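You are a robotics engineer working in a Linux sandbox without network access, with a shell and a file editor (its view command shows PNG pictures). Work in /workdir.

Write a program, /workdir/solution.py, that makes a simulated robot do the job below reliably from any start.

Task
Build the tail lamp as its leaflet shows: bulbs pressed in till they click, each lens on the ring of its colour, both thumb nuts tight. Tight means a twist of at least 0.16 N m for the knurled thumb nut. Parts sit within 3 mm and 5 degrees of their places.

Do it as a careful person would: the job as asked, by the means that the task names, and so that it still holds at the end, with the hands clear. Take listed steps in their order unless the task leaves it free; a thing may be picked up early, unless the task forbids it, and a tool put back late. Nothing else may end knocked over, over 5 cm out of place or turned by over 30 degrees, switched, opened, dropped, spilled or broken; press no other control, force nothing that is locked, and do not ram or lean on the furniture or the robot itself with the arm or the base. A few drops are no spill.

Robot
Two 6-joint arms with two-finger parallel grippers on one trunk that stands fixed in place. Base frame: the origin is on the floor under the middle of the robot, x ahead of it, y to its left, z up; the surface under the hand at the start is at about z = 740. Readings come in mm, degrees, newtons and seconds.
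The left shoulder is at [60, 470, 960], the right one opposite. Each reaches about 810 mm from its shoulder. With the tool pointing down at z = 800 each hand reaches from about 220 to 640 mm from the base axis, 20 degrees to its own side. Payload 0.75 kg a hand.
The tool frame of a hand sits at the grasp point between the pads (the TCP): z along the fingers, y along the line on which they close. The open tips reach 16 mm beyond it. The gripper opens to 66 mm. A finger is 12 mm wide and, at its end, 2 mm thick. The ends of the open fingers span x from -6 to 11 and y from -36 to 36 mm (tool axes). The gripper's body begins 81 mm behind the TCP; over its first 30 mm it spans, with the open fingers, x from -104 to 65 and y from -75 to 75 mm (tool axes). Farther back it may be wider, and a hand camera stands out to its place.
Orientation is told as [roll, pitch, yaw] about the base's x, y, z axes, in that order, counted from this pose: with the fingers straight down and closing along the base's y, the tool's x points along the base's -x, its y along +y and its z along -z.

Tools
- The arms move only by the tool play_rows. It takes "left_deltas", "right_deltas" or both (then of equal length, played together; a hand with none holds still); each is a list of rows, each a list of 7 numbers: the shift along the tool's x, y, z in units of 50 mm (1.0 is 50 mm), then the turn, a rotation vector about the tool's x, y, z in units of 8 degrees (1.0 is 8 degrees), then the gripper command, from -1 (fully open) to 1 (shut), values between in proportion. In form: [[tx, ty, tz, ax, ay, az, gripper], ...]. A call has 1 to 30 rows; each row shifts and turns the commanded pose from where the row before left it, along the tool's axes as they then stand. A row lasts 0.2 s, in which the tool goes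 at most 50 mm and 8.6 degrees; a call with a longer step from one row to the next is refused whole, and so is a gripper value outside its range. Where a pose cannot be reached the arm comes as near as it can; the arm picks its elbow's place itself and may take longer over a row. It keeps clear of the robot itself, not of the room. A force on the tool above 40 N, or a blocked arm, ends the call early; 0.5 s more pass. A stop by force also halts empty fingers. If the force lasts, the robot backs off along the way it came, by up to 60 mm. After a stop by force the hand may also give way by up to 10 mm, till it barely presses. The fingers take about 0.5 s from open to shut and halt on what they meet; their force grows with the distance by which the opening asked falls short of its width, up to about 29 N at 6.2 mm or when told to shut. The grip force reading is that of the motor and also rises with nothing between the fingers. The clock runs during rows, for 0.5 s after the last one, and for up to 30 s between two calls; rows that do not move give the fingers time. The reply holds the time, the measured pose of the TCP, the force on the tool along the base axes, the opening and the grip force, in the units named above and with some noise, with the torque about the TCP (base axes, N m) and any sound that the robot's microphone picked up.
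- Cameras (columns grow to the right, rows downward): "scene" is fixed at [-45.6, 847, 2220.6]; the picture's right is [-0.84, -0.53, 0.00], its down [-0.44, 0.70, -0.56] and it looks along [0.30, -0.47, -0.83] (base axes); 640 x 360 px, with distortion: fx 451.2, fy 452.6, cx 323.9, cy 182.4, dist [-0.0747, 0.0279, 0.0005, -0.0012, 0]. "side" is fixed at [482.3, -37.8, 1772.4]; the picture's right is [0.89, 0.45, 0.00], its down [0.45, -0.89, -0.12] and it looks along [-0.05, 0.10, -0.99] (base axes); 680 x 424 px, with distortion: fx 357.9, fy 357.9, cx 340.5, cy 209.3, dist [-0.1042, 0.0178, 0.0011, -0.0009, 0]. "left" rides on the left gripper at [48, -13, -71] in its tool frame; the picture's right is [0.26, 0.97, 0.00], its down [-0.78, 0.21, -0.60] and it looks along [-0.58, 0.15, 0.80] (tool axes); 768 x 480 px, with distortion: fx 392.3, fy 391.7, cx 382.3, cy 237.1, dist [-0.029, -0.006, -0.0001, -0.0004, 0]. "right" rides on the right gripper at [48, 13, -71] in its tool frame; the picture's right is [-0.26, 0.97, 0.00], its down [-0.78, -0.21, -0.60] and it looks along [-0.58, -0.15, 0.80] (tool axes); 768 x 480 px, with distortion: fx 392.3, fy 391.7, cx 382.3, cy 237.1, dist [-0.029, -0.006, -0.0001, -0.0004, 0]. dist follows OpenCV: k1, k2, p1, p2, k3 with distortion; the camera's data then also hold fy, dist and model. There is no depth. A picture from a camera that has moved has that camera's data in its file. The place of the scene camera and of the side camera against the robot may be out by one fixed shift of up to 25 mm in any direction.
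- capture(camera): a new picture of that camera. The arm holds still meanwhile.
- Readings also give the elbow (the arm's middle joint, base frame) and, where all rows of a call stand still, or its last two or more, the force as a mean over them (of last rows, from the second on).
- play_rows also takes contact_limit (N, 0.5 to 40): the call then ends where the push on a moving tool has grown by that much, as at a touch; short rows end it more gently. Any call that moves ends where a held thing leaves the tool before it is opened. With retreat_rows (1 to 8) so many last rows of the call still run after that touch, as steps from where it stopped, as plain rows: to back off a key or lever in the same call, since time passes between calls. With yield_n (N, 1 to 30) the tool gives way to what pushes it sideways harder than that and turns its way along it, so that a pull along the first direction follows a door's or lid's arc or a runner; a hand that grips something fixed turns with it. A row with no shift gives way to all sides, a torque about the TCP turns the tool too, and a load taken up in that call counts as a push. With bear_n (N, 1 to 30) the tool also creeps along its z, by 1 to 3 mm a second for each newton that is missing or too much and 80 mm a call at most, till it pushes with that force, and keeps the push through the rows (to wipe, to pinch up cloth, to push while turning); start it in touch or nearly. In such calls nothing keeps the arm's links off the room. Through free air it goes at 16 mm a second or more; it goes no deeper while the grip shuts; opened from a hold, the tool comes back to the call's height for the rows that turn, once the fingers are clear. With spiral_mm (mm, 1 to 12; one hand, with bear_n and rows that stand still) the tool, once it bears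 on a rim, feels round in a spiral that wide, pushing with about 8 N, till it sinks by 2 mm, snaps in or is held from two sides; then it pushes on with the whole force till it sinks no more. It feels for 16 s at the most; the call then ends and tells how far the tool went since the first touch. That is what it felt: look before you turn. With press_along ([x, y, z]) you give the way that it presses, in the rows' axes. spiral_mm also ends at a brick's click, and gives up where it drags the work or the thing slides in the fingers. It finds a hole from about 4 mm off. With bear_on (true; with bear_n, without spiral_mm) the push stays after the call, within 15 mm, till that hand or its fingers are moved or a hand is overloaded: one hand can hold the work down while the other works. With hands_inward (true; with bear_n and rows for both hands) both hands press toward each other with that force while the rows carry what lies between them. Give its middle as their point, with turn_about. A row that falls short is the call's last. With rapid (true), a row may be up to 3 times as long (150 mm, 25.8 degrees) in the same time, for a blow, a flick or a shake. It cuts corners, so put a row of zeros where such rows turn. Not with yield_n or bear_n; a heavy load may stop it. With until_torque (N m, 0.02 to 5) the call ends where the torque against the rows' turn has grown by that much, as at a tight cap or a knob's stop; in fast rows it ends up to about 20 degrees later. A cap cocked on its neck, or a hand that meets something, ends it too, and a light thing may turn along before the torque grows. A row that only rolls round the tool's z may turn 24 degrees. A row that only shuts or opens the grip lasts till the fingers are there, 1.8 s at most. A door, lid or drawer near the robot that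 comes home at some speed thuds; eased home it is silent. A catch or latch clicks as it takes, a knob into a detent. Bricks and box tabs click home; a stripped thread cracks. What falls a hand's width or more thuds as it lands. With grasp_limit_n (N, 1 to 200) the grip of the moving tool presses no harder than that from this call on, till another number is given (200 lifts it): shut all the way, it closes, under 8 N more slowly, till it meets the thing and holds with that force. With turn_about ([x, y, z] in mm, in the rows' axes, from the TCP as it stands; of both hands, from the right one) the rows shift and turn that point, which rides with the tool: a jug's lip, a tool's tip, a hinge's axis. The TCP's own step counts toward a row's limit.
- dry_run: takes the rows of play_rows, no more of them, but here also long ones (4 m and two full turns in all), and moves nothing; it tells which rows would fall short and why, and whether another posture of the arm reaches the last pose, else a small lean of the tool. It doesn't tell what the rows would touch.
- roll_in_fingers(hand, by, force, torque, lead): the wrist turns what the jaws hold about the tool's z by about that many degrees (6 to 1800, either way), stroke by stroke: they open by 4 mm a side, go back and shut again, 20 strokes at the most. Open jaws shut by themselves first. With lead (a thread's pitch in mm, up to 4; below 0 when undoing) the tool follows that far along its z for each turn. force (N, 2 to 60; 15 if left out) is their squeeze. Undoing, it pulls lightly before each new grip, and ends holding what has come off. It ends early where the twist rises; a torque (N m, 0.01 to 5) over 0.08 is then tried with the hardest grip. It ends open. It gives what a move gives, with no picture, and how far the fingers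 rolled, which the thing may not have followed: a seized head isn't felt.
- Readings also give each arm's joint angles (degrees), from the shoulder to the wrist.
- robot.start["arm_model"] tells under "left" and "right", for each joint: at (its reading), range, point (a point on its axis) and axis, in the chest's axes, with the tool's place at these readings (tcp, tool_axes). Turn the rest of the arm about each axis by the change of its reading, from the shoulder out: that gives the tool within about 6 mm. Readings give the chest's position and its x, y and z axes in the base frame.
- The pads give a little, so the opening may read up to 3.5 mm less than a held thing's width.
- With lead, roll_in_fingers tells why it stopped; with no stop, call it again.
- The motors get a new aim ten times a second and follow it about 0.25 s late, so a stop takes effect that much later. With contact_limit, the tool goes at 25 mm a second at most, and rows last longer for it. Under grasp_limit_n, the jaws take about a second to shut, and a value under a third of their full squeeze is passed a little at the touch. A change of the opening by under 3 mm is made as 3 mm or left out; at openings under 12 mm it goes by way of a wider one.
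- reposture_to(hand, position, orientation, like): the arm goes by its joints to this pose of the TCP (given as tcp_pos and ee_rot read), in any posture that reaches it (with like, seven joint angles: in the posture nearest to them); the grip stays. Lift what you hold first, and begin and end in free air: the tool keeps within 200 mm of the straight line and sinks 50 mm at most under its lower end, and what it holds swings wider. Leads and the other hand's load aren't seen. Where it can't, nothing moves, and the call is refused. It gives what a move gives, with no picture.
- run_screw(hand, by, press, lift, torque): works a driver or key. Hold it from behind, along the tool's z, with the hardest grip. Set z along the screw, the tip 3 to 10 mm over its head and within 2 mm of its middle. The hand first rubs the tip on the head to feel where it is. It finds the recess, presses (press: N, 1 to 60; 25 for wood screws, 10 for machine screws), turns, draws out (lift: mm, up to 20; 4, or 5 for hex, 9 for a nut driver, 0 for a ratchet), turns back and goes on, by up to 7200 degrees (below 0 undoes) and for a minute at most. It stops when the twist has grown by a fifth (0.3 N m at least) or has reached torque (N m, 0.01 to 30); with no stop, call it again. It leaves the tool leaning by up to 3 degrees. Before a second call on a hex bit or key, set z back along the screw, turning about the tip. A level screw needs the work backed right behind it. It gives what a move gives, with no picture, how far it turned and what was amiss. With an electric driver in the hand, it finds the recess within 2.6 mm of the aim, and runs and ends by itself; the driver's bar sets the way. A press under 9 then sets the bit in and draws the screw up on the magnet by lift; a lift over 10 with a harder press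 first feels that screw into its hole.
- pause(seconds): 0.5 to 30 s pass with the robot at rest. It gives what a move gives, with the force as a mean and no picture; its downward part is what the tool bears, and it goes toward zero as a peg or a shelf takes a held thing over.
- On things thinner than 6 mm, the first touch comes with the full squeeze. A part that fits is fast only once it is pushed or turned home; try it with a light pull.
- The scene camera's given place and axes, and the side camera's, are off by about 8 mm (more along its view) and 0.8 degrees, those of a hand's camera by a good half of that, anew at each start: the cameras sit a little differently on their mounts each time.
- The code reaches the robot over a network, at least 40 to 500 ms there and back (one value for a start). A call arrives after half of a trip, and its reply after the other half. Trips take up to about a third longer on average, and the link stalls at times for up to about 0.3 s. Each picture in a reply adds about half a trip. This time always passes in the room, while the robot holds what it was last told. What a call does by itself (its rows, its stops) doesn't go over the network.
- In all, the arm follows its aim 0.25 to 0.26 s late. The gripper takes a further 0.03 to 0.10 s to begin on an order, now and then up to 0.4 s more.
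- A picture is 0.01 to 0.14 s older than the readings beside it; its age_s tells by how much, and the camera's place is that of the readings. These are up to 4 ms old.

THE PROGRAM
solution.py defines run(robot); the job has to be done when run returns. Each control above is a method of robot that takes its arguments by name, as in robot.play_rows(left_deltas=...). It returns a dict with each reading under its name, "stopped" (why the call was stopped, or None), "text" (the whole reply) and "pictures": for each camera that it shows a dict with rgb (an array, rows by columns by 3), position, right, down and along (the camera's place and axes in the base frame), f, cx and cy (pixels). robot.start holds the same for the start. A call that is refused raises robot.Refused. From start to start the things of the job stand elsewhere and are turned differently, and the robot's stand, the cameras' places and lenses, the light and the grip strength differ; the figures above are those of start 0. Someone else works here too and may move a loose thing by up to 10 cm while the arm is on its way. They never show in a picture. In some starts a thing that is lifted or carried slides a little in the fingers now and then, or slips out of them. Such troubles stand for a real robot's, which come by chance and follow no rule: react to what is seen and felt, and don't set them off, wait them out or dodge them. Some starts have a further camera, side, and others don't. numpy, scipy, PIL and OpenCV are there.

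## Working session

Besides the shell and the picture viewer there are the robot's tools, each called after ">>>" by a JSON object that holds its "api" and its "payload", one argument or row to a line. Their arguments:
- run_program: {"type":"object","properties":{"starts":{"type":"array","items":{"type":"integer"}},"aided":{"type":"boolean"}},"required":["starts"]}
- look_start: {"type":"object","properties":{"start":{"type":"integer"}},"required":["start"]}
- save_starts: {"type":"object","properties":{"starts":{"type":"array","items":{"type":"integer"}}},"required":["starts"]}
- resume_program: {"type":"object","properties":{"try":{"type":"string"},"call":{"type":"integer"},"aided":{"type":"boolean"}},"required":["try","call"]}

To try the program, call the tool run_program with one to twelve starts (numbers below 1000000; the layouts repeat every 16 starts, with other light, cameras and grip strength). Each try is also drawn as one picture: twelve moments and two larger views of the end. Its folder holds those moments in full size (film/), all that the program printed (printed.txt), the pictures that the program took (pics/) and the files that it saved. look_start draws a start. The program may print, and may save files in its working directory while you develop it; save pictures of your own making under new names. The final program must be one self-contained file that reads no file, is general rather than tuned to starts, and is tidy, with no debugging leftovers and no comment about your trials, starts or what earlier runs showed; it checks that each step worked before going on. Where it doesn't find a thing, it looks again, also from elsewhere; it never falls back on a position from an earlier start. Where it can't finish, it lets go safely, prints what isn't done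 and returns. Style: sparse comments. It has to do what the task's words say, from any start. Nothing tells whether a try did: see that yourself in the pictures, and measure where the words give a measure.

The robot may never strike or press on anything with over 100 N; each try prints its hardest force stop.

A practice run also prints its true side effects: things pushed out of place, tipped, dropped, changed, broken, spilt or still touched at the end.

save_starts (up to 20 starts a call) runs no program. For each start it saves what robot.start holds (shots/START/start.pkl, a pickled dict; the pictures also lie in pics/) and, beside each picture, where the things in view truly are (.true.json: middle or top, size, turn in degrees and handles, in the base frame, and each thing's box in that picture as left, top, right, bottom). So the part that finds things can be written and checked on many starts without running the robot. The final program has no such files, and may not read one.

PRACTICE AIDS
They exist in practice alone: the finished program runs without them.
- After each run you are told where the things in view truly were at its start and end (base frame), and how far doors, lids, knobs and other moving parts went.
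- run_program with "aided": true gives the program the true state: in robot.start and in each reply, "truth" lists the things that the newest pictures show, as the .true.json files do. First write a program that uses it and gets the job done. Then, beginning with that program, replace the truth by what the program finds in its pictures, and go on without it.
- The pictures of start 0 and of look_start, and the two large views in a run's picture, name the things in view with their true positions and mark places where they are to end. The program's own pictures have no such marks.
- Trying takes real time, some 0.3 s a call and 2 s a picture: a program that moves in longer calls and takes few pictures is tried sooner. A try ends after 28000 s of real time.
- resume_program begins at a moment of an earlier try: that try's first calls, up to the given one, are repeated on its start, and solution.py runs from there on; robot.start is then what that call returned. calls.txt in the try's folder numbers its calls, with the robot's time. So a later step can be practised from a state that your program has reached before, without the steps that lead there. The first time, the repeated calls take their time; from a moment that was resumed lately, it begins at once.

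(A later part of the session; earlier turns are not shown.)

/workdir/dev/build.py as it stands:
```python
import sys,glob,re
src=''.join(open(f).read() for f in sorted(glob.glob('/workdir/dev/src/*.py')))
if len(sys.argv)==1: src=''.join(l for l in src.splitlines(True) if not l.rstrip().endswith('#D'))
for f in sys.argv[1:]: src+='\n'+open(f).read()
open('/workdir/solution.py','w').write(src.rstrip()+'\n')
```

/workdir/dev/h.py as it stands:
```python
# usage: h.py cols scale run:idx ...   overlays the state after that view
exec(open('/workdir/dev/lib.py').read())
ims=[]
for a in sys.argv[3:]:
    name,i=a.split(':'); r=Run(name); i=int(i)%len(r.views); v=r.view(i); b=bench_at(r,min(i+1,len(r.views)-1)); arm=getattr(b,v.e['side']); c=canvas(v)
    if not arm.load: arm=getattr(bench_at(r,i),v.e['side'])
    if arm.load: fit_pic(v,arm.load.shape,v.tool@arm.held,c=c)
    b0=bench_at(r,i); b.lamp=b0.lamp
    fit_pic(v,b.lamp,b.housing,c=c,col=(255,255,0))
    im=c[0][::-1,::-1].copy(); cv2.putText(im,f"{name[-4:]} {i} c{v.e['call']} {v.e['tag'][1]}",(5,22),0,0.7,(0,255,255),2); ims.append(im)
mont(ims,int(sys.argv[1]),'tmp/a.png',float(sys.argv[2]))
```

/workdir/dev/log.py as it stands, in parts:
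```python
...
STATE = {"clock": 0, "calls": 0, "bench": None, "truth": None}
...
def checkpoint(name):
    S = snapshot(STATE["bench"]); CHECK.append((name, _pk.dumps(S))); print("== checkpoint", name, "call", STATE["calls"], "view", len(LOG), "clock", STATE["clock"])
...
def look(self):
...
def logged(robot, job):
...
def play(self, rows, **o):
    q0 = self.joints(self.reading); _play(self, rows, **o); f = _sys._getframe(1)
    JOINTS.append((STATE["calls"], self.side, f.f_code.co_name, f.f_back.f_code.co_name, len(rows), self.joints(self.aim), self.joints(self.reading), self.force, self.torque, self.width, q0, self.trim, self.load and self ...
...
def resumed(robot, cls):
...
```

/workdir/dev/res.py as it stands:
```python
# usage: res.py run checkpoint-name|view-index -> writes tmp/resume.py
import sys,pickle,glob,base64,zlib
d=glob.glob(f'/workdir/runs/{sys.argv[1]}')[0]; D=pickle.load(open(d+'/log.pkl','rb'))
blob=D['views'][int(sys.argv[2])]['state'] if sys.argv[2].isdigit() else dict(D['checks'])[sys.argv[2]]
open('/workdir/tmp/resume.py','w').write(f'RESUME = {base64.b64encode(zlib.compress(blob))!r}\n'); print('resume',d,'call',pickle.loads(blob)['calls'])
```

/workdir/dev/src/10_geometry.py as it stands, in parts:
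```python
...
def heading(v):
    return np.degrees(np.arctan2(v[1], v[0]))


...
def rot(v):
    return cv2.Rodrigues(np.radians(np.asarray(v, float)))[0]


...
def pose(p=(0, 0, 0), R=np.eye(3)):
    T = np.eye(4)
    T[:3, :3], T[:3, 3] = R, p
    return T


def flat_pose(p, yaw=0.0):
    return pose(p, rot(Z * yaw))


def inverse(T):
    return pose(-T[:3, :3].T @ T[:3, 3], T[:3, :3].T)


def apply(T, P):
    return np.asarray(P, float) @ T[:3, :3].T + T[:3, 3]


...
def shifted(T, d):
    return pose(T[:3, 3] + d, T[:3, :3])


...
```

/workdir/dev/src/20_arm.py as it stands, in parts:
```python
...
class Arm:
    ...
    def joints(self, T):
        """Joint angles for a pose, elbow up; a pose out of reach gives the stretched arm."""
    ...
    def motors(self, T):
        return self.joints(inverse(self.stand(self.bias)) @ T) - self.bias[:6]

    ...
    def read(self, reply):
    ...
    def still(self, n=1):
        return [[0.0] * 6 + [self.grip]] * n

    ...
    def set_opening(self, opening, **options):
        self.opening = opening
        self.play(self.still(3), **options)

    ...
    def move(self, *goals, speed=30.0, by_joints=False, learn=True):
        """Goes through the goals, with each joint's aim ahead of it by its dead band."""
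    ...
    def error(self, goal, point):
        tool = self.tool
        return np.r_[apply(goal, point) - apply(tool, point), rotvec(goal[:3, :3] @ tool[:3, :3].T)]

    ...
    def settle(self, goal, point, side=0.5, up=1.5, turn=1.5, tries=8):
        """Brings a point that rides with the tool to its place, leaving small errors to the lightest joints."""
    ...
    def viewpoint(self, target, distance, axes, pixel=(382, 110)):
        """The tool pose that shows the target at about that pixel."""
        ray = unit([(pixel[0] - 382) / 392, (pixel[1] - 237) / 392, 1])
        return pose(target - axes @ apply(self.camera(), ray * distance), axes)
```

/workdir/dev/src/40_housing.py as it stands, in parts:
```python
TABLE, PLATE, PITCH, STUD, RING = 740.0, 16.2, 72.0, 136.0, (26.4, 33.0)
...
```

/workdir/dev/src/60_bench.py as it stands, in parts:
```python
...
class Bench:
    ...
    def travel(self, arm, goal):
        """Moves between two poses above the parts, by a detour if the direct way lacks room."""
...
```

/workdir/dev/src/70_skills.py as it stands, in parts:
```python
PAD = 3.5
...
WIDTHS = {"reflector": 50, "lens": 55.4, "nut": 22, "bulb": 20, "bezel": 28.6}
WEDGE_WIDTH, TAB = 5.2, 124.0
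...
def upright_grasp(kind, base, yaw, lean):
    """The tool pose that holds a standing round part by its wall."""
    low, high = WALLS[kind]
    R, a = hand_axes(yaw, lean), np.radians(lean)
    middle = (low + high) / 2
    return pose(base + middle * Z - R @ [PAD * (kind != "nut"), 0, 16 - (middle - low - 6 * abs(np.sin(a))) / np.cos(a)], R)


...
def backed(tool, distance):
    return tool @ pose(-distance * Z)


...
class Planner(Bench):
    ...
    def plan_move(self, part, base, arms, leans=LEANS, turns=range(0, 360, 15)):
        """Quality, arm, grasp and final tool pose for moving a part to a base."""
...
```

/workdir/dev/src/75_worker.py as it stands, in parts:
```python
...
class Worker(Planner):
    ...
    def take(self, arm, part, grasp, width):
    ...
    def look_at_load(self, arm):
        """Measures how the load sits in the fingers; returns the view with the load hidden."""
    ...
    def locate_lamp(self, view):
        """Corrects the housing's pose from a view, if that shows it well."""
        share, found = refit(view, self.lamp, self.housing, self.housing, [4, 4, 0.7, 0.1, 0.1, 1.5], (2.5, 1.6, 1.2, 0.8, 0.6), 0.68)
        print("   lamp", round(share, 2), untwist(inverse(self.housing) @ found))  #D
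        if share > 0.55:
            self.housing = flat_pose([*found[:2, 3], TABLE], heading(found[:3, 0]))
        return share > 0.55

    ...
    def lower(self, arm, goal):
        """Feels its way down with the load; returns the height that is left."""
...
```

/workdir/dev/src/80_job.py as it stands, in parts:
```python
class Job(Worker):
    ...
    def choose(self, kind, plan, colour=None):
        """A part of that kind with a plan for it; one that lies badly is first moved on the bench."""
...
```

View /workdir/tmp/a.png

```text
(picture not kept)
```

```bash
cd /workdir && cat > dev/t8.py <<'E'
def job(robot):
    b = resumed(robot, Job)
    y = STUD
    seat = np.array([0, y, 26.0])
    arm, grasp, target, nut = b.choose("nut", lambda part: b.plan_move(part, apply(b.housing, seat), b.arms, leans=(0,)))
    print(arm.side, heading(-target[:3, 0]), arm.motors(target))
    b.take(arm, nut, grasp, WIDTHS["nut"])
    seat = flat_pose(seat, heading((inverse(b.housing) @ target @ arm.held)[:3, 0]))
    def goal(h): return shifted(b.housing @ seat, h * Z) @ inverse(arm.held)
    b.travel(arm, arm.viewpoint(apply(b.housing, seat[:3, 3]), 230, target[:3, :3], (382, 60)))
    b.locate_lamp(b.look_at_load(arm))
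    for h in (70, 35, 19):
        arm.move(goal(h), speed=15)
        b.locate_lamp(b.look_at_load(arm))
    for h in (14, 11): arm.move(goal(h), speed=4)
    arm.settle(goal(11), arm.held[:3, 3], side=0.5)
    print('entry', arm.error(goal(11), arm.held[:3, 3]), arm.held)
    print(b.lower(arm, goal(0)))
    b.look_at_load(arm)
    checkpoint('on stud')
    for i in range(2):
        r = robot.roll_in_fingers(hand=arm.side, by=360, force=15, torque=0.06, lead=1.0)
        print(r['text']); arm.read(r); print(-arm.error(goal(0), arm.held[:3, 3]))
        arm.look()
    checkpoint('rolled')
def run(robot): logged(robot, job)
E
python dev/res.py 014_start10 bezel; python dev/build.py dev/log.py tmp/resume.py dev/t8.py
```

```text
resume /workdir/runs/014_start10 call 497
```

>>> {"api": "resume_program", "payload": {
  "try": "014_start10",
  "call": 497,
  "aided": true
}}

```text
start 10: the program ran to its end; ended at 948 s after 26 calls; force stops 0; side effects: tl nut0 is still touched; picture: runs/015_start10/film.png
truly, at the start (base frame, mm): tail lamp housing middle [434.0, 15.0, 757.0], turned -89.0 degrees; lamp reflector middle [308.0, 381.0, 750.0], turned -30.0 degrees; orange lens middle [316.0, -347.0, 765.0], turned -20.0 degrees; lamp reflector middle [430.0, 331.0, 750.0], turned 14.0 degrees; red lens middle [324.0, -110.0, 765.0], turned 134.0 degrees; lamp reflector middle [552.0, 370.0, 750.0], turned -144.0 degrees; white lens middle [435.0, -283.0, 765.0], turned 77.0 degrees; chrome bezel middle [544.0, 54.0, 752.0], turned -89.0 degrees; wedge bulb middle [530.0, 262.0, 750.0], turned 27.0 degrees; wedge bulb middle [473.0, 243.0, 750.0], turned 92.0 degrees; wedge bulb middle [408.0, -179.0, 750.0], turned 146.0 degrees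; knurled thumb nut middle [407.0, 248.0, 747.0], turned -162.0 degrees; knurled thumb nut middle [517.0, -213.0, 747.0], turned 66.0 degrees; tail lamp leaflet middle [752.0, 181.0, 873.0], turned -81.0 degrees; dirty filter middle [456.0, -463.0, 762.0], turned -86.0 degrees
truly, at the end (base frame, mm): tail lamp housing middle [447.0, 13.0, 757.0], turned -93.0 degrees; orange lens middle [457.0, 83.0, 781.0], turned -86.0 degrees; red lens middle [454.0, 13.0, 781.0], turned 175.0 degrees; lamp reflector middle [450.0, -59.0, 766.0], turned 129.0 degrees; white lens middle [450.0, -59.0, 781.0], turned 87.0 degrees; chrome bezel middle [454.0, 12.0, 763.0], turned -93.0 degrees; knurled thumb nut middle [460.0, 148.0, 780.0], turned 43.0 degrees; knurled thumb nut middle [517.0, -213.0, 747.0], turned 66.0 degrees; tail lamp leaflet middle [752.0, 181.0, 873.0], turned -81.0 degrees; dirty filter middle [456.0, -463.0, 762.0], turned -86.0 degrees; wing nut middle [430.0, -639.0, 873.0], turned -89.0 degrees; air cleaner lid middle [432.0, -699.0, 866.0], turned -89.0 degrees; new filter middle [432.0, -699.0, 836.0], turned -89.0 degrees
truly, parts that move: blue kit box left lid wing turns from 90 (shut) to 0 (open) degrees: 0 at the start, 0 to 0 on the way, 0 at the end
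  view 8 c523 l job logged
== checkpoint rolled call 523 view 9 clock 947.2
calls 523 pictures 9 clock 947.2 real 113 cpu 2
```

```bash
cd /workdir && cat runs/015_start10/out.txt | cut -c1-400 | grep -v "near\|view\|^right_\|^chest" ; python dev/h.py 3 0.4 015_start10:2 015_start10:4 015_start10:5 015_start10:6 015_start10:7 015_start10:8
```

```text
   plans [(-24.5, np.float64(0.99)), (1.5, np.float64(0.97))]
left -30.660725907438557 [38.21 41.84 80.05  3.25 59.    7.32]
   spot nut None 0.98 0.98 [ 0.25 -0.1   0.  ]
   spot nut None 0.85 0.88 [ 0.2  -0.06  0.  ]
   grasp error [-0.27  0.01  0.05  0.03 -0.03 -0.11] [ 0.1 -0.4  1.8]
   width 22.0 [ 0.75 -0.1   4.1 ]
   refit [0.98]   in hand 0.98 [ 1.62 -0.26 -0.91 -1.72 -3.12  0.05]
   refit [0.79]   lamp 0.79 [ 0.04  1.17 -0.02 -0.01 -0.01  0.04]
   refit [0.98]   in hand 0.98 [ 0.01  0.06  0.   -0.   -0.17  0.  ]
   refit [0.73]   lamp 0.73 [ 0.6  -0.68  0.07 -0.   -0.01  0.33]
   refit [0.94]   in hand 0.94 [ 0.41 -0.09 -0.45 -0.35 -0.76  0.  ]
   refit [0.75]   lamp 0.75 [ 0.19 -0.03 -0.02 -0.   -0.   -0.16]
   refit [0.99]   in hand 0.99 [-0.16  0.04  0.16  0.21  0.28 -0.01]
   refit [0.68, 0.67, 0.7]   lamp 0.7 [ 0.14  0.16 -0.6   0.1   0.1   0.06]
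entry [ 0.26 -0.28 -0.18 -0.39 -0.02 -0.19] [[-0.86  0.51  0.07 -1.52]
 [ 0.51  0.86 -0.01  0.75]
 [-0.07  0.03 -1.   19.64]
 [ 0.    0.    0.    1.  ]]
   down [-0.13 -0.14  5.24  0.03  0.03  0.17] [ 1.4 -0.5  9. ]
   down [ 0.51 -0.96  4.95 -0.21 -0.17 -0.04] [-2.6  1.3 14.8]
4.951955160484886
   refit [0.94]   in hand 0.94 [-0.21  0.01  0.95 -1.42 -2.48  0.01]
   [520] roll_in_fingers stopped: the force on the tool changed by as much as was asked; the commanded pose is now the measured one
clock: 941.0
left_tcp_pos: [448.4, 151.5, 801.7]
left_ee_rot: [-0.8, 6.7, -8.7]
left_force: [1.6, -1.6, 2.9]
left_ft_torque: [-0.1, 0.05, 0.0]
left_width: 65.8
left_grasp_force: 0.1
left_joint angles: [37.8, 44.3, 0.0, 72.0, 4.3, 69.3, 27.4]
left_elbow: [258.9, 314.9, 1133.2]
stopped: the force on the tool changed by as much as was asked; the commanded pose is now the measured one
fingers rolled: 160.0
strokes: 2
[ 4.3  -2.86 15.29  0.88 -3.08 20.58]
   [522] roll_in_fingers stopped: the jaws are shut, and hold nothing
clock: 947.2
left_tcp_pos: [446.4, 152.0, 801.6]
left_ee_rot: [-0.5, 7.2, -8.1]
left_force: [1.9, -1.0, 1.3]
left_mean force: [1.24, -1.41, 0.48]
left_ft_torque: [0.08, 0.11, -0.02]
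left_width: 0.0
left_grasp_force: 24.4
left_joint angles: [37.9, 44.3, 0.0, 72.0, 4.3, 69.7, 28.0]
left_elbow: [258.9, 314.9, 1133.2]
fingers rolled: 0.0
strokes: 0
stopped: the jaws are shut, and hold nothing
[ 2.19 -2.16 15.16  1.33 -2.73 21.15]
```

View /workdir/tmp/a.png

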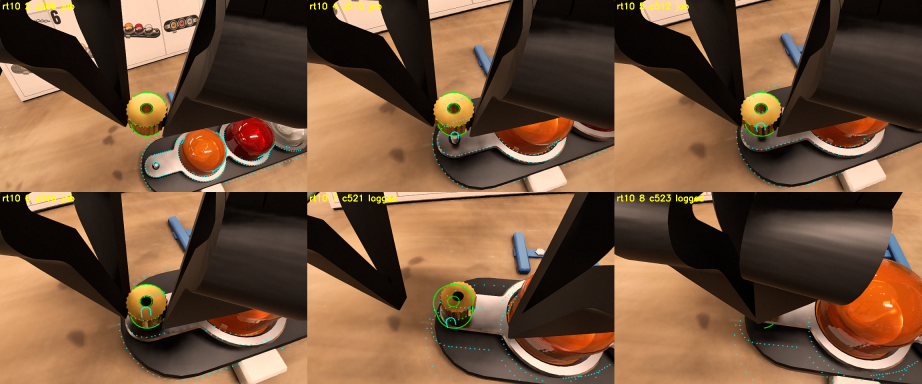

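```bash
cd /workdir && cat > dev/t8.py <<'E'
def tr(*names):
    return [(t['name'][:5], t['centre'], t['yaw'], t.get('tilt')) for t in STATE['last'].get('truth', []) if any(n in t['name'] for n in names) and t['centre'][2] > 755]
def roll_rows(arm, by, step=22):
    n = int(abs(by) / step) + 1
    arm.aim = arm.aim @ pose(R=rot(Z * by))
    return [[0, 0, 0, 0, 0, by / n / 8, arm.grip]] * n
def job(robot):
    b = resumed(robot, Job)
    y = STUD
    seat = np.array([0, y, 33.0])
    arm, grasp, target, nut = b.choose("nut", lambda part: b.plan_move(part, apply(b.housing, seat), b.arms, leans=(0,)))
    print(arm.side, heading(-target[:3, 0]), arm.motors(target))
    b.take(arm, nut, grasp, WIDTHS["nut"])
    seat = flat_pose(seat, heading((inverse(b.housing) @ target @ arm.held)[:3, 0]))
    def goal(h): return shifted(b.housing @ seat, h * Z) @ inverse(arm.held)
    other = b.other(arm); other.opening = 44
    def cage(): return upright_grasp("bezel", apply(b.housing, [0, -np.sign(y) * TAB, 20]), heading(np.sign(y) * b.housing[:3, 1]), 30)
    b.travel(other, backed(cage(), 90)); b.locate_lamp(other.look())
    other.move(backed(cage(), 30)); other.move(cage(), speed=10); other.settle(cage(), [PAD, 0, 10], side=1, up=1)
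    other.set_opening(32); print('cage', other.error(cage(), [PAD, 0, 10]), other.width, other.force); other.look()
    b.travel(arm, arm.viewpoint(apply(b.housing, seat[:3, 3]), 230, target[:3, :3], (382, 60)))
    h0 = arm.held
    b.locate_lamp(b.look_at_load(arm)); arm.held = h0
    for h in (50, 14):
        arm.move(goal(h), speed=15)
        b.locate_lamp(b.look_at_load(arm)); arm.held = h0
    for h in (8, 4): arm.move(goal(h), speed=4)
    arm.settle(goal(4), arm.held[:3, 3], side=0.5)
    print('entry', arm.error(goal(4), arm.held[:3, 3]))
    arm.move(goal(-2), speed=3, learn=False); print(-arm.error(goal(0), arm.held[:3, 3]), arm.force)
    b.look_at_load(arm); arm.held = h0; print(tr('thumb', 'housing'))
    checkpoint('on stud')
    def state(tag): print(tag, -arm.error(goal(0), [0, 0, 10])[:3], 'F', arm.force, 'T', arm.torque, 'w', arm.width, 'q6', arm.joints(arm.reading)[5].round(1), 'lag', (arm.joints(arm.aim) - arm.joints(arm.reading))[5].round(2))
    q = arm.mirror * arm.joints(arm.aim)[5]
    arm.play(roll_rows(arm, 120 - q) + arm.still(2), grasp_limit_n=12); state('first')
    for i in range(13):
        arm.opening = 31; rows = arm.still(2) + roll_rows(arm, -240) + arm.still(1)
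        arm.play(rows); state(' back')
        if i in (0, 1, 4, 8, 10, 11, 12): arm.look(); print(tr('thumb', 'housing'))
        arm.opening = 0; rows = arm.still(2) + roll_rows(arm, 240) + arm.still(2)
        arm.play(rows); state(f'{i} fwd')
    checkpoint('rolled')
def run(robot): logged(robot, job)
E
python dev/build.py dev/log.py tmp/resume.py dev/t8.py
```

```text
(no output)
```

>>> {"api": "resume_program", "payload": {
  "try": "014_start10",
  "call": 497,
  "aided": true
}}

```text
start 10: the program ran to its end; ended at 1027 s after 59 calls; force stops 0; side effects: none; picture: runs/016_start10/film.png
truly, at the start (base frame, mm): tail lamp housing middle [434.0, 15.0, 757.0], turned -89.0 degrees; lamp reflector middle [308.0, 381.0, 750.0], turned -30.0 degrees; orange lens middle [316.0, -347.0, 765.0], turned -20.0 degrees; lamp reflector middle [430.0, 331.0, 750.0], turned 14.0 degrees; red lens middle [324.0, -110.0, 765.0], turned 134.0 degrees; lamp reflector middle [552.0, 370.0, 750.0], turned -144.0 degrees; white lens middle [435.0, -283.0, 765.0], turned 77.0 degrees; chrome bezel middle [544.0, 54.0, 752.0], turned -89.0 degrees; wedge bulb middle [530.0, 262.0, 750.0], turned 27.0 degrees; wedge bulb middle [473.0, 243.0, 750.0], turned 92.0 degrees; wedge bulb middle [408.0, -179.0, 750.0], turned 146.0 degrees; knurled thumb nut middle [407.0, 248.0, 747.0], turned -162.0 degrees; knurled thumb nut middle [517.0, -213.0, 747.0], turned 66.0 degrees; tail lamp leaflet middle [752.0, 181.0, 873.0], turned -81.0 degrees; dirty filter middle [456.0, -463.0, 762.0], turned -86.0 degrees
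truly, at the end (base frame, mm): tail lamp housing middle [446.0, 10.0, 757.0], turned -93.0 degrees; orange lens middle [457.0, 81.0, 781.0], turned -85.0 degrees; red lens middle [452.0, 10.0, 781.0], turned 174.0 degrees; lamp reflector middle [449.0, -62.0, 766.0], turned 128.0 degrees; white lens middle [449.0, -62.0, 781.0], turned 86.0 degrees; chrome bezel middle [453.0, 9.0, 763.0], turned -93.0 degrees; wedge bulb middle [449.0, -62.0, 779.0], turned 87.0 degrees; knurled thumb nut middle [459.0, 146.0, 774.0], turned 94.0 degrees; knurled thumb nut middle [517.0, -213.0, 747.0], turned 66.0 degrees; tail lamp leaflet middle [752.0, 181.0, 873.0], turned -81.0 degrees; kit box leaflet middle [684.0, -313.0, 873.0], turned 91.0 degrees; dirty filter middle [456.0, -463.0, 762.0], turned -86.0 degrees; blue kit box left lid wing middle [868.0, -130.0, 741.0], turned to 0.0 degrees (shut 90.0, open 0.0); blue kit box left back ear middle [860.0, -235.0, 741.0], turned to 0.0 degrees (shut 90.0, open 0.0)
truly, parts that move: blue kit box left back ear turns from 90 (shut) to 0 (open) degrees: 0 at the start, 0 to 0 on the way, 0 at the end; blue kit box left lid wing turns from 90 (shut) to 0 (open) degrees: 0 at the start, 0 to 0 on the way, 0 at the end
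    raise Trouble(f"the {self.side} arm was stopped: {self.stopped}")
<run_path>.Trouble: the left arm was stopped: stopped in row 8 (left hand): the held thing left the tool; the commanded pose is now the measured one
calls 556 pictures 13 clock 1027.2 real 263 cpu 2
```

```bash
cd /workdir && cat runs/016_start10/out.txt | cut -c1-200 | grep -v "near\|view\|^right_\|^chest"
```

```text
   plans [(-24.5, np.float64(0.99)), (6.0, np.float64(0.97))]
left -30.660725907438557 [38.2  41.1  79.92  3.25 59.87  7.32]
   spot nut None 0.98 0.98 [ 0.16 -0.12  0.  ]
   spot nut None 0.83 0.86 [ 0.32 -0.05  0.  ]
   grasp error [-0.03 -0.42  0.45 -0.02 -0.11 -0.21] [-0.1  0.4  1.3]
   width 22.0 [-0.57  1.14  2.59]
   refit [0.73]   lamp 0.73 [-0.44  1.56  0.   -0.04  0.    0.44]
cage [-1.62  0.41  0.1   0.13  0.26  0.21] 32.0 [-3.72 -2.22  1.08]
   refit [0.92]   in hand 0.92 [ 1.62 -0.33 -0.36 -1.8  -3.29  0.05]
   refit [0.82]   lamp 0.82 [ 0.46 -0.44  0.05 -0.01 -0.01 -0.31]
   refit [0.95]   in hand 0.95 [ 1.05 -0.24  0.14 -1.34 -2.33  0.05]
   refit [0.7]   lamp 0.7 [-0.55 -0.73 -0.1  -0.01 -0.   -0.42]
   refit [0.87]   in hand 0.87 [ 1.13 -0.27  0.04 -1.44 -2.52  0.04]
   refit [0.74]   lamp 0.74 [-0.82  0.16  0.09 -0.    0.   -0.43]
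entry [-1.98  0.55  0.71 -0.07  0.47  0.03]
[-0.63 -0.52 -0.42 -0.19  0.06  0.06] [-0.7  0.9  2.6]
   refit [0.83, 0.93]   in hand 0.93 [ 2.36 -0.4  -0.56 -0.9  -1.63 -0.21]
[('tail ', [439.0, 16.0, 757.0], -89.0, 0), ('knurl', [444.0, 152.0, 781.0], -143.0, 6)]
first [ 0.06 -0.75 -1.22] F [ 0.87 -0.13  1.28] T [ 0.12  0.02 -0.04] w 22.2 q6 -119.9 lag -0.08
 back [-1.89 -0.61 -3.86] F [-2.   0.5 -0.2] T [-0.05 -0.11 -0.03] w 31.2 q6 119.7 lag 0.3
[('tail ', [439.0, 16.0, 757.0], -89.0, 0), ('knurl', [444.0, 152.0, 780.0], 90.0, 0)]
0 fwd [-2.87 -0.49 -4.75] F [-1.41  0.96  0.12] T [-0.03 -0.1   0.04] w 22.2 q6 -119.4 lag -0.55
 back [-2.62 -1.32 -4.48] F [ 0.1 -0.8 -0.1] T [0.04 0.09 0.01] w 31.2 q6 119.6 lag 0.38
[('tail ', [438.0, 16.0, 757.0], -89.0, 0), ('knurl', [442.0, 153.0, 779.0], -150.0, 0)]
1 fwd [-2.17 -0.11 -4.85] F [-0.4   0.2   0.02] T [-0.14 -0.03  0.07] w 22.2 q6 -119.7 lag -0.32
 back [-2.4  -0.61 -4.76] F [-2.6  1.6  0.5] T [-0.06 -0.09 -0.05] w 31.2 q6 119.6 lag 0.37
2 fwd [-2.67 -0.19 -5.05] F [-0.13 -0.1   0.08] T [0.05 0.06 0.04] w 22.2 q6 -119.2 lag -0.8
 back [-2.2  -1.24 -4.36] F [ 1.5 -1.6  0.2] T [ 0.06  0.07 -0.04] w 31.2 q6 119.7 lag 0.27
3 fwd [-1.34 -0.03 -4.63] F [-0.06 -0.05  0.19] T [-0.08 -0.03  0.05] w 22.2 q6 -119.4 lag -0.64
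 back [-1.45 -0.02 -4.44] F [ 1.1 -0.4 -0.4] T [0.03 0.09 0.02] w 31.2 q6 119.8 lag 0.25
[('tail ', [438.0, 16.0, 757.0], -89.0, 0), ('knurl', [442.0, 152.0, 777.0], -150.0, 0)]
4 fwd [-2.17 -0.41 -5.35] F [-0.99  1.   -0.34] T [-0.02 -0.04  0.  ] w 22.5 q6 -119.8 lag -0.15
 back [-2.57 -0.17 -4.96] F [-3.1  3.6  0.5] T [-0.05 -0.11  0.  ] w 31.5 q6 119.9 lag 0.07
5 fwd [-2.4  -0.6  -5.26] F [-0.76  0.5   0.2 ] T [0.   0.06 0.06] w 22.2 q6 -119.8 lag -0.2
 back [-2.1  -0.91 -4.86] F [-2.8  1.9  0.3] T [-0.04 -0.12 -0.04] w 31.2 q6 119.7 lag 0.27
6 fwd [-1.81 -0.1  -5.38] F [ 0.52 -0.4   0.27] T [0.18 0.06 0.  ] w 22.2 q6 -119.9 lag -0.13
 back [-1.89 -0.29 -5.16] F [ 1.4 -1.   0.6] T [0.05 0.12 0.01] w 31.2 q6 120.0 lag 0.0
7 fwd [-1.79 -0.31 -5.86] F [-0.14  0.68  0.23] T [ 0.   -0.08  0.03] w 22.2 q6 -120.0 lag -0.03
 back [-1.67 -0.33 -5.84] F [0.  0.7 0.7] T [-0.04  0.02  0.01] w 31.2 q6 120.2 lag -0.17
[('tail ', [438.0, 17.0, 757.0], -89.0, 0), ('knurl', [442.0, 153.0, 775.0], -30.0, 0)]
8 fwd [-1.87  0.08 -5.94] F [0.21 0.   0.15] T [-0.06  0.02  0.06] w 22.2 q6 -119.3 lag -0.66
 back [-2.26  0.11 -6.14] F [ 1.7 -0.7 -0.2] T [ 0.06  0.1  -0.01] w 31.2 q6 120.0 lag -0.02
9 fwd [-2.86  0.14 -6.04] F [-0.42  0.23  0.16] T [-0.02  0.    0.11] w 22.5 q6 -119.0 lag -0.97
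 back [-3.06  0.97 -5.95] F [-0.3  0.3  0.8] T [0.   0.06 0.02] w 30.5 q6 119.9 lag 0.11
[('tail ', [438.0, 17.0, 757.0], -89.0, 0), ('knurl', [442.0, 153.0, 774.0], 100.0, 0)]
   [556] play_rows stopped: stopped in row 8 (left hand): the held thing left the tool; the commanded pose is now the measured one
Traceback (most recent call last):
  File "solution.py", line 1492, in logged
    job(Proxy(robot))
    ~~~^^^^^^^^^^^^^^
  File "solution.py", line 1558, in job
    arm.play(rows); state(f'{i} fwd')
    ~~~~~~~~^^^^^^
  File "solution.py", line 1503, in play
    q0 = self.joints(self.reading); _play(self, rows, **o); f = _sys._getframe(1)
                                    ~~~~~^^^^^^^^^^^^^^^^^
  File "solution.py", line 235, in play
    raise Trouble(f"the {self.side} arm was stopped: {self.stopped}")
<run_path>.Trouble: the left arm was stopped: stopped in row 8 (left hand): the held thing left the tool; the commanded pose is now the measured one
```

```bash
cd /workdir && cat > dev/t9.py <<'E'
def tr(*names):
    return [(t['name'][:5], t['centre'], t['yaw'], t.get('tilt')) for t in STATE['last'].get('truth', []) if any(n in t['name'] for n in names) and t['centre'][2] > 755]
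def roll_rows(arm, by, step=22):
    n = int(abs(by) / step - 1e-6) + 1
    arm.aim = arm.aim @ pose(R=rot(Z * by))
    return [[0, 0, 0, 0, 0, by / n / 8, arm.grip]] * n
def job(robot):
    b = resumed(robot, Job); arm = b.left
    P0 = apply(arm.tool, [0, 0, 10])
    def state(tag): print(tag, apply(arm.tool, [0, 0, 10]) - P0, 'F', arm.force, 'T', arm.torque, 'w', arm.width, 'q6', arm.joints(arm.reading)[5].round(1), 'lag', (arm.joints(arm.aim) - arm.joints(arm.reading))[5].round(2))
    def q6(): return arm.mirror * arm.joints(arm.aim)[5]
    for i in range(14):
        arm.opening = 0
        try:
            arm.play(arm.still(2) + roll_rows(arm, 120 - q6(), 16), until_torque=0.07); state(f'{i} fwd')
        except Trouble:
            state('stop'); arm.play(arm.still(3)); state('after'); arm.look(); print(tr('thumb', 'housing')); break
        arm.opening = 31; arm.play(arm.still(2) + roll_rows(arm, -120 - q6())); 
        if i > 7: arm.look(); print(tr('thumb', 'housing'))
    arm.opening = 31; arm.play(arm.still(2) + roll_rows(arm, -q6()) + arm.still(2)); state('back')
    checkpoint('snug')
    arm.set_opening(0); state('closed')
    for i in range(12):
        arm.play(roll_rows(arm, 2.5, 1.5) + arm.still(4)); state(f'{i}')
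        if i % 2: arm.look(); print(tr('thumb', 'housing'))
    arm.set_opening(31); arm.look(); print(tr('thumb', 'housing')); state('open')
def run(robot): logged(robot, job)
E
python dev/res.py 016_start10 "on stud"; python dev/build.py dev/log.py tmp/resume.py dev/t9.py
```

```text
resume /workdir/runs/016_start10 call 528
```

>>> {"api": "resume_program", "payload": {
  "try": "016_start10",
  "call": 528,
  "aided": true
}}

```text
start 10: the program ran to its end; ended at 1071 s after 47 calls; force stops 0; side effects: tl bezel is still touched; picture: runs/017_start10/film.png
truly, at the start (base frame, mm): tail lamp housing middle [434.0, 15.0, 757.0], turned -89.0 degrees; lamp reflector middle [308.0, 381.0, 750.0], turned -30.0 degrees; orange lens middle [316.0, -347.0, 765.0], turned -20.0 degrees; lamp reflector middle [430.0, 331.0, 750.0], turned 14.0 degrees; red lens middle [324.0, -110.0, 765.0], turned 134.0 degrees; lamp reflector middle [552.0, 370.0, 750.0], turned -144.0 degrees; white lens middle [435.0, -283.0, 765.0], turned 77.0 degrees; chrome bezel middle [544.0, 54.0, 752.0], turned -89.0 degrees; wedge bulb middle [530.0, 262.0, 750.0], turned 27.0 degrees; wedge bulb middle [473.0, 243.0, 750.0], turned 92.0 degrees; wedge bulb middle [408.0, -179.0, 750.0], turned 146.0 degrees; knurled thumb nut middle [407.0, 248.0, 747.0], turned -162.0 degrees; knurled thumb nut middle [517.0, -213.0, 747.0], turned 66.0 degrees; tail lamp leaflet middle [752.0, 181.0, 873.0], turned -81.0 degrees; dirty filter middle [456.0, -463.0, 762.0], turned -86.0 degrees
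truly, at the end (base frame, mm): tail lamp housing middle [437.0, 17.0, 757.0], turned -89.0 degrees; orange lens middle [443.0, 88.0, 781.0], turned -81.0 degrees; red lens middle [444.0, 17.0, 781.0], turned 178.0 degrees; lamp reflector middle [445.0, -55.0, 766.0], turned 132.0 degrees; white lens middle [445.0, -55.0, 781.0], turned 90.0 degrees; chrome bezel middle [444.0, 17.0, 763.0], turned -89.0 degrees; wedge bulb middle [446.0, -55.0, 779.0], turned 91.0 degrees; knurled thumb nut middle [442.0, 153.0, 774.0], turned -5.0 degrees; knurled thumb nut middle [517.0, -213.0, 747.0], turned 66.0 degrees; tail lamp leaflet middle [752.0, 181.0, 873.0], turned -81.0 degrees; kit box leaflet middle [684.0, -313.0, 873.0], turned 91.0 degrees; dirty filter middle [456.0, -463.0, 762.0], turned -86.0 degrees; blue kit box left lid wing middle [868.0, -130.0, 741.0], turned to 0.0 degrees (shut 90.0, open 0.0); blue kit box left back ear middle [860.0, -235.0, 741.0], turned to 0.0 degrees (shut 90.0, open 0.0)
truly, parts that move: blue kit box left back ear turns from 90 (shut) to 0 (open) degrees: 0 at the start, 0 to 0 on the way, 0 at the end; blue kit box left lid wing turns from 90 (shut) to 0 (open) degrees: 0 at the start, 0 to 0 on the way, 0 at the end
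[('tail ', [437.0, 17.0, 757.0], -89.0, 0), ('knurl', [442.0, 153.0, 774.0], -5.0, 0)]
open [-2.09  0.74 -6.38] F [-0.72  0.49  0.22] T [-0.11 -0.04  0.06] w 31.5 q6 -29.0 lag -1.02
calls 575 pictures 10 clock 1070.4 real 373 cpu 1
```

```bash
cd /workdir && cat runs/017_start10/out.txt | cut -c1-200 | grep -v "near\|view\|^right_\|^chest"
```

```text
0 fwd [ 0.95  0.23 -0.05] F [-0.4  0.2  2. ] T [ 0.07 -0.02 -0.03] w 21.8 q6 -119.6 lag -0.45
1 fwd [-0.77 -0.17 -2.66] F [-1.6  0.9  1.1] T [-0.02  0.03  0.05] w 21.8 q6 -119.2 lag -0.8
2 fwd [-0.39  0.52 -3.68] F [-0.6  0.4 -0.7] T [ 0.06  0.01 -0.02] w 21.5 q6 -119.5 lag -0.46
3 fwd [-1.99  0.07 -4.08] F [-2.8  1.4 -0.3] T [0.   0.02 0.05] w 21.8 q6 -119.3 lag -0.71
4 fwd [-0.59  0.62 -4.18] F [-0.5  0.2  2.9] T [ 0.1  -0.1  -0.02] w 21.5 q6 -119.5 lag -0.46
5 fwd [-2.12  0.61 -4.81] F [-1.5  2.1  0.1] T [ 0.16 -0.08  0.03] w 21.5 q6 -119.7 lag -0.35
6 fwd [-1.91  1.03 -4.9 ] F [-1.4  1.5 -0.6] T [ 0.19 -0.05 -0.01] w 21.5 q6 -119.6 lag -0.44
7 fwd [-2.63  0.66 -5.52] F [-0.8  0.1 -0.2] T [0.15 0.21 0.06] w 21.5 q6 -119.0 lag -0.97
8 fwd [-2.2   0.62 -5.99] F [-2.4  1.4 -0.4] T [0.   0.03 0.05] w 21.5 q6 -119.1 lag -0.87
[('tail ', [437.0, 17.0, 757.0], -89.0, 0), ('knurl', [441.0, 153.0, 775.0], -35.0, 0)]
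9 fwd [-2.22  0.93 -6.  ] F [-0.4 -0.1  1.2] T [0.02 0.09 0.05] w 21.5 q6 -119.2 lag -0.85
[('tail ', [437.0, 17.0, 757.0], -89.0, 0), ('knurl', [441.0, 153.0, 774.0], 85.0, 0)]
   [551] play_rows stopped: stopped in row 8 (left hand): the torque grew by the amount asked; the commanded pose is now the measured one
stop [-2.5   0.63 -6.09] F [-0.5 -0.2  2.5] T [-0.2  -0.03 -0.09] w 21.5 q6 47.9 lag -0.05
after [-2.6   0.62 -6.09] F [-0.15  0.46  0.83] T [ 0.08 -0.03  0.01] w 21.5 q6 48.6 lag -0.73
[('tail ', [437.0, 17.0, 757.0], -89.0, 0), ('knurl', [441.0, 153.0, 774.0], 13.0, 0)]
back [-2.85  0.12 -6.23] F [ 0.65 -0.46  0.47] T [ 0.    0.03 -0.03] w 31.5 q6 0.9 lag -0.9
closed [-2.63  0.33 -6.21] F [ 1.25 -1.36  1.35] T [0.09 0.17 0.03] w 22.0 q6 0.8 lag -0.77
0 [-2.54  0.33 -6.22] F [ 0.91 -1.21  1.27] T [0.06 0.11 0.12] w 22.0 q6 -1.2 lag -1.31
1 [-2.42  0.3  -6.2 ] F [ 0.81 -0.98  1.11] T [-0.04  0.15  0.14] w 22.0 q6 -3.3 lag -1.74
[('tail ', [437.0, 17.0, 757.0], -89.0, 0), ('knurl', [441.0, 153.0, 774.0], 9.0, 0)]
2 [-2.23  0.39 -6.11] F [ 1.26 -1.46  0.77] T [0.   0.14 0.14] w 22.0 q6 -5.7 lag -1.76
3 [-2.02  0.28 -6.2 ] F [ 1.38 -1.37  0.27] T [0.04 0.14 0.11] w 21.8 q6 -8.7 lag -1.3
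[('tail ', [437.0, 17.0, 757.0], -89.0, 0), ('knurl', [442.0, 153.0, 774.0], 7.0, 0)]
4 [-2.43  0.52 -6.21] F [ 0.72 -0.81  3.39] T [0.08 0.08 0.08] w 21.8 q6 -11.3 lag -1.18
5 [-2.42  0.5  -6.2 ] F [ 1.54 -1.75  1.  ] T [0.18 0.01 0.05] w 21.5 q6 -13.4 lag -1.58
[('tail ', [437.0, 17.0, 757.0], -89.0, 0), ('knurl', [441.0, 153.0, 774.0], 6.0, 0)]
6 [-2.26  0.5  -6.23] F [ 0.35 -0.19  0.79] T [ 0.1  -0.13  0.1 ] w 21.5 q6 -16.4 lag -1.09
7 [-2.35  0.6  -6.23] F [ 1.19 -0.99  1.53] T [0.   0.14 0.12] w 21.5 q6 -18.3 lag -1.7
[('tail ', [437.0, 17.0, 757.0], -89.0, 0), ('knurl', [441.0, 153.0, 774.0], 4.0, 0)]
8 [-2.35  0.61 -6.23] F [ 1.46 -0.84  0.53] T [0.11 0.1  0.13] w 21.5 q6 -20.7 lag -1.83
9 [-2.35  0.6  -6.22] F [ 1.2  -1.    1.06] T [0.06 0.13 0.16] w 21.5 q6 -23.2 lag -1.81
[('tail ', [437.0, 17.0, 757.0], -89.0, 0), ('knurl', [441.0, 153.0, 774.0], -1.0, 0)]
10 [-2.25  0.61 -6.22] F [ 1.35 -1.02  0.84] T [0.06 0.06 0.15] w 21.5 q6 -25.8 lag -1.73
11 [-2.13  0.49 -6.21] F [ 1.25 -1.02  1.01] T [0.13 0.14 0.2 ] w 21.5 q6 -27.9 lag -2.08
[('tail ', [437.0, 17.0, 757.0], -89.0, 0), ('knurl', [442.0, 153.0, 774.0], -5.0, 0)]
[('tail ', [437.0, 17.0, 757.0], -89.0, 0), ('knurl', [442.0, 153.0, 774.0], -5.0, 0)]
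open [-2.09  0.74 -6.38] F [-0.72  0.49  0.22] T [-0.11 -0.04  0.06] w 31.5 q6 -29.0 lag -1.02
```

```bash
cd /workdir && python - <<'E'
s=open('dev/t9.py').read()
s=s[:s.index("    for i in range(14):")]+'''    arm.set_opening(0); state('closed')
    for i in range(26):
        arm.play(roll_rows(arm, 5, 1.7) + arm.still(2)); T = [arm.torque[2]]
        for k in range(3): arm.play(arm.still(1)); T.append(arm.torque[2])
        if i % 2: arm.look()
        print(i, 'q6', arm.joints(arm.reading)[5].round(1), 'lag', (arm.joints(arm.aim) - arm.joints(arm.reading))[5].round(2), 'T', np.mean(T).round(3), 'w', arm.width, STATE['last']['left_grasp_force'], tr('thumb', 'housing') if i % 2 else '')
    arm.set_opening(31); arm.look(); print(tr('thumb', 'housing')); state('open')
def run(robot): logged(robot, job)
'''
open('dev/t9.py','w').write(s)
E
python dev/res.py 017_start10 snug; python dev/build.py dev/log.py tmp/resume.py dev/t9.py
```

```text
resume /workdir/runs/017_start10 call 554
```

>>> {"api": "resume_program", "payload": {
  "try": "017_start10",
  "call": 554,
  "aided": true
}}

```text
start 10: the program ran to its end; ended at 1050 s after 10 calls; force stops 0; side effects: tl nut0 is still touched; picture: runs/018_start10/film.png
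truly, at the start (base frame, mm): tail lamp housing middle [434.0, 15.0, 757.0], turned -89.0 degrees; lamp reflector middle [308.0, 381.0, 750.0], turned -30.0 degrees; orange lens middle [316.0, -347.0, 765.0], turned -20.0 degrees; lamp reflector middle [430.0, 331.0, 750.0], turned 14.0 degrees; red lens middle [324.0, -110.0, 765.0], turned 134.0 degrees; lamp reflector middle [552.0, 370.0, 750.0], turned -144.0 degrees; white lens middle [435.0, -283.0, 765.0], turned 77.0 degrees; chrome bezel middle [544.0, 54.0, 752.0], turned -89.0 degrees; wedge bulb middle [530.0, 262.0, 750.0], turned 27.0 degrees; wedge bulb middle [473.0, 243.0, 750.0], turned 92.0 degrees; wedge bulb middle [408.0, -179.0, 750.0], turned 146.0 degrees; knurled thumb nut middle [407.0, 248.0, 747.0], turned -162.0 degrees; knurled thumb nut middle [517.0, -213.0, 747.0], turned 66.0 degrees; tail lamp leaflet middle [752.0, 181.0, 873.0], turned -81.0 degrees; dirty filter middle [456.0, -463.0, 762.0], turned -86.0 degrees
truly, at the end (base frame, mm): tail lamp housing middle [437.0, 17.0, 757.0], turned -89.0 degrees; orange lens middle [443.0, 88.0, 781.0], turned -81.0 degrees; red lens middle [444.0, 17.0, 781.0], turned 178.0 degrees; lamp reflector middle [445.0, -55.0, 766.0], turned 132.0 degrees; white lens middle [445.0, -55.0, 781.0], turned 90.0 degrees; chrome bezel middle [444.0, 16.0, 763.0], turned -89.0 degrees; wedge bulb middle [446.0, -55.0, 779.0], turned 91.0 degrees; knurled thumb nut middle [441.0, 153.0, 774.0], turned 8.0 degrees; knurled thumb nut middle [517.0, -213.0, 747.0], turned 66.0 degrees; tail lamp leaflet middle [752.0, 181.0, 873.0], turned -81.0 degrees; kit box leaflet middle [684.0, -313.0, 873.0], turned 91.0 degrees; dirty filter middle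 [456.0, -463.0, 762.0], turned -86.0 degrees; blue kit box left lid wing middle [868.0, -130.0, 741.0], turned to 0.0 degrees (shut 90.0, open 0.0); blue kit box left back ear middle [860.0, -235.0, 741.0], turned to 0.0 degrees (shut 90.0, open 0.0)
truly, parts that move: blue kit box left lid wing turns from 90 (shut) to 0 (open) degrees: 0 at the start, 0 to 0 on the way, 0 at the end; blue kit box left back ear turns from 90 (shut) to 0 (open) degrees: 0 at the start, 0 to 0 on the way, 0 at the end
                                                                                                                                                                      ~~~~~~~~~~~~~^^^^^^^^^^^^^^^^^^^^
KeyError: 'left_grasp_force'
calls 564 pictures 1 clock 1048.9 real 32 cpu 0
```

```bash
cd /workdir && cat runs/018_start10/out.txt | cut -c1-200 | grep -v "near\|view\|^right_\|^chest"
```

```text
closed [0.03 0.4  0.12] F [ 1.14 -1.28  1.34] T [0.06 0.14 0.02] w 22.0 q6 0.8 lag -0.76
0 q6 -3.5 lag -1.45 T 0.08 w 22.0 33.1 
Traceback (most recent call last):
  File "solution.py", line 1492, in logged
    job(Proxy(robot))
    ~~~^^^^^^^^^^^^^^
  File "solution.py", line 1534, in job
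    print(i, 'q6', arm.joints(arm.reading)[5].round(1), 'lag', (arm.joints(arm.aim) - arm.joints(arm.reading))[5].round(2), 'T', np.mean(T).round(3), 'w', arm.width, STATE['last']['left_grasp_force'],
                                                                                                                                                                      ~~~~~~~~~~~~~^^^^^^^^^^^^^^^^^^^^
KeyError: 'left_grasp_force'
```

```bash
cd /workdir && sed -i "s/STATE\['last'\]\['left_grasp_force'\], //" dev/t9.py && python dev/build.py dev/log.py tmp/resume.py dev/t9.py
```

```text
(no output)
```

>>> {"api": "resume_program", "payload": {
  "try": "017_start10",
  "call": 554,
  "aided": true
}}

```text
start 10: the program ran to its end; ended at 1147 s after 83 calls; force stops 0; side effects: tl bezel is still touched; picture: runs/019_start10/film.png
truly, at the start (base frame, mm): tail lamp housing middle [434.0, 15.0, 757.0], turned -89.0 degrees; lamp reflector middle [308.0, 381.0, 750.0], turned -30.0 degrees; orange lens middle [316.0, -347.0, 765.0], turned -20.0 degrees; lamp reflector middle [430.0, 331.0, 750.0], turned 14.0 degrees; red lens middle [324.0, -110.0, 765.0], turned 134.0 degrees; lamp reflector middle [552.0, 370.0, 750.0], turned -144.0 degrees; white lens middle [435.0, -283.0, 765.0], turned 77.0 degrees; chrome bezel middle [544.0, 54.0, 752.0], turned -89.0 degrees; wedge bulb middle [530.0, 262.0, 750.0], turned 27.0 degrees; wedge bulb middle [473.0, 243.0, 750.0], turned 92.0 degrees; wedge bulb middle [408.0, -179.0, 750.0], turned 146.0 degrees; knurled thumb nut middle [407.0, 248.0, 747.0], turned -162.0 degrees; knurled thumb nut middle [517.0, -213.0, 747.0], turned 66.0 degrees; tail lamp leaflet middle [752.0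, 181.0, 873.0], turned -81.0 degrees; dirty filter middle [456.0, -463.0, 762.0], turned -86.0 degrees
truly, at the end (base frame, mm): tail lamp housing middle [434.0, 6.0, 757.0], turned -86.0 degrees; orange lens middle [437.0, 78.0, 781.0], turned -79.0 degrees; red lens middle [440.0, 6.0, 781.0], turned 180.0 degrees; lamp reflector middle [446.0, -66.0, 766.0], turned 134.0 degrees; white lens middle [445.0, -67.0, 781.0], turned 92.0 degrees; chrome bezel middle [441.0, 6.0, 763.0], turned -86.0 degrees; wedge bulb middle [446.0, -65.0, 779.0], turned 94.0 degrees; knurled thumb nut middle [433.0, 142.0, 774.0], turned -16.0 degrees; knurled thumb nut middle [517.0, -213.0, 747.0], turned 66.0 degrees; tail lamp leaflet middle [752.0, 181.0, 873.0], turned -81.0 degrees; kit box leaflet middle [684.0, -313.0, 873.0], turned 91.0 degrees; dirty filter middle [456.0, -463.0, 762.0], turned -86.0 degrees; blue kit box left lid wing middle [868.0, -130.0, 741.0], turned to 0.0 degrees (shut 90.0, open 0.0); blue kit box left back ear middle [860.0, -235.0, 741.0], turned to 0.0 degrees (shut 90.0, open 0.0)
truly, parts that move: blue kit box left lid wing turns from 90 (shut) to 0 (open) degrees: 0 at the start, 0 to 0 on the way, 0 at the end; blue kit box left back ear turns from 90 (shut) to 0 (open) degrees: 0 at the start, 0 to 0 on the way, 0 at the end
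    raise Trouble(f"the {self.side} arm was stopped: {self.stopped}")
<run_path>.Trouble: the left arm was stopped: stopped in row 4 (left hand): the held thing left the tool; the commanded pose is now the measured one
calls 637 pictures 9 clock 1146.9 real 403 cpu 1
```

```bash
cd /workdir && cat runs/019_start10/out.txt | cut -c1-200 | grep -v "near\|view\|^right_\|^chest" | sed "s/'tail ', //; s/'knurl', //; s/\.0,/,/g"
```

```text
closed [0.03 0.4  0.12] F [ 1.14 -1.28  1.34] T [0.06 0.14 0.02] w 22.0 q6 0.8 lag -0.76
0 q6 -3.5 lag -1.45 T 0.08 w 22.0 
1 q6 -8.5 lag -1.54 T 0.098 w 21.8 [([437, 17, 757.0], -89, 0), ([441, 153, 774.0], 8, 0)]
2 q6 -14.1 lag -0.88 T 0.073 w 21.5 
3 q6 -18.9 lag -1.1 T 0.125 w 21.5 [([437, 17, 757.0], -89, 0), ([442, 153, 774.0], 4, 0)]
4 q6 -23.9 lag -1.13 T 0.145 w 21.5 
5 q6 -28.4 lag -1.55 T 0.105 w 21.5 [([437, 17, 757.0], -89, 0), ([442, 153, 774.0], -4, 0)]
6 q6 -33.6 lag -1.36 T 0.19 w 21.5 
7 q6 -38.3 lag -1.74 T 0.222 w 21.5 [([437, 17, 757.0], -89, 0), ([442, 153, 774.0], -12, 0)]
8 q6 -43.1 lag -1.86 T 0.208 w 21.5 
9 q6 -48.3 lag -1.69 T 0.245 w 21.8 [([438, 17, 757.0], -89, 0), ([443, 154, 774.0], -17, 0)]
10 q6 -52.9 lag -2.15 T 0.212 w 21.8 
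11 q6 -59.4 lag -0.62 T 0.068 w 21.5 [([438, 17, 757.0], -89, 0), ([444, 153, 774.0], -19, 0)]
12 q6 -64.0 lag -0.99 T 0.082 w 21.0 
13 q6 -69.1 lag -0.95 T 0.148 w 21.0 [([438, 16, 757.0], -89, 0), ([444, 153, 774.0], -19, 0)]
14 q6 -74.3 lag -0.67 T 0.082 w 20.5 
15 q6 -79.5 lag -0.52 T 0.01 w 19.8 [([438, 15, 757.0], -89, 0), ([443, 151, 774.0], -19, 0)]
16 q6 -85.0 lag -0.02 T -0.075 w 18.5 
17 q6 -89.8 lag -0.16 T -0.018 w 17.8 [([436, 13, 757.0], -88, 0), ([439, 149, 774.0], -18, 0)]
   [637] play_rows stopped: stopped in row 4 (left hand): the held thing left the tool; the commanded pose is now the measured one
Traceback (most recent call last):
  File "solution.py", line 1492, in logged
    job(Proxy(robot))
    ~~~^^^^^^^^^^^^^^
  File "solution.py", line 1531, in job
    arm.play(roll_rows(arm, 5, 1.7) + arm.still(2)); T = [arm.torque[2]]
    ~~~~~~~~^^^^^^^^^^^^^^^^^^^^^^^^^^^^^^^^^^^^^^^
  File "solution.py", line 1503, in play
    q0 = self.joints(self.reading); _play(self, rows, **o); f = _sys._getframe(1)
                                    ~~~~~^^^^^^^^^^^^^^^^^
  File "solution.py", line 235, in play
    raise Trouble(f"the {self.side} arm was stopped: {self.stopped}")
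<run_path>.Trouble: the left arm was stopped: stopped in row 4 (left hand): the held thing left the tool; the commanded pose is now the measured one
```

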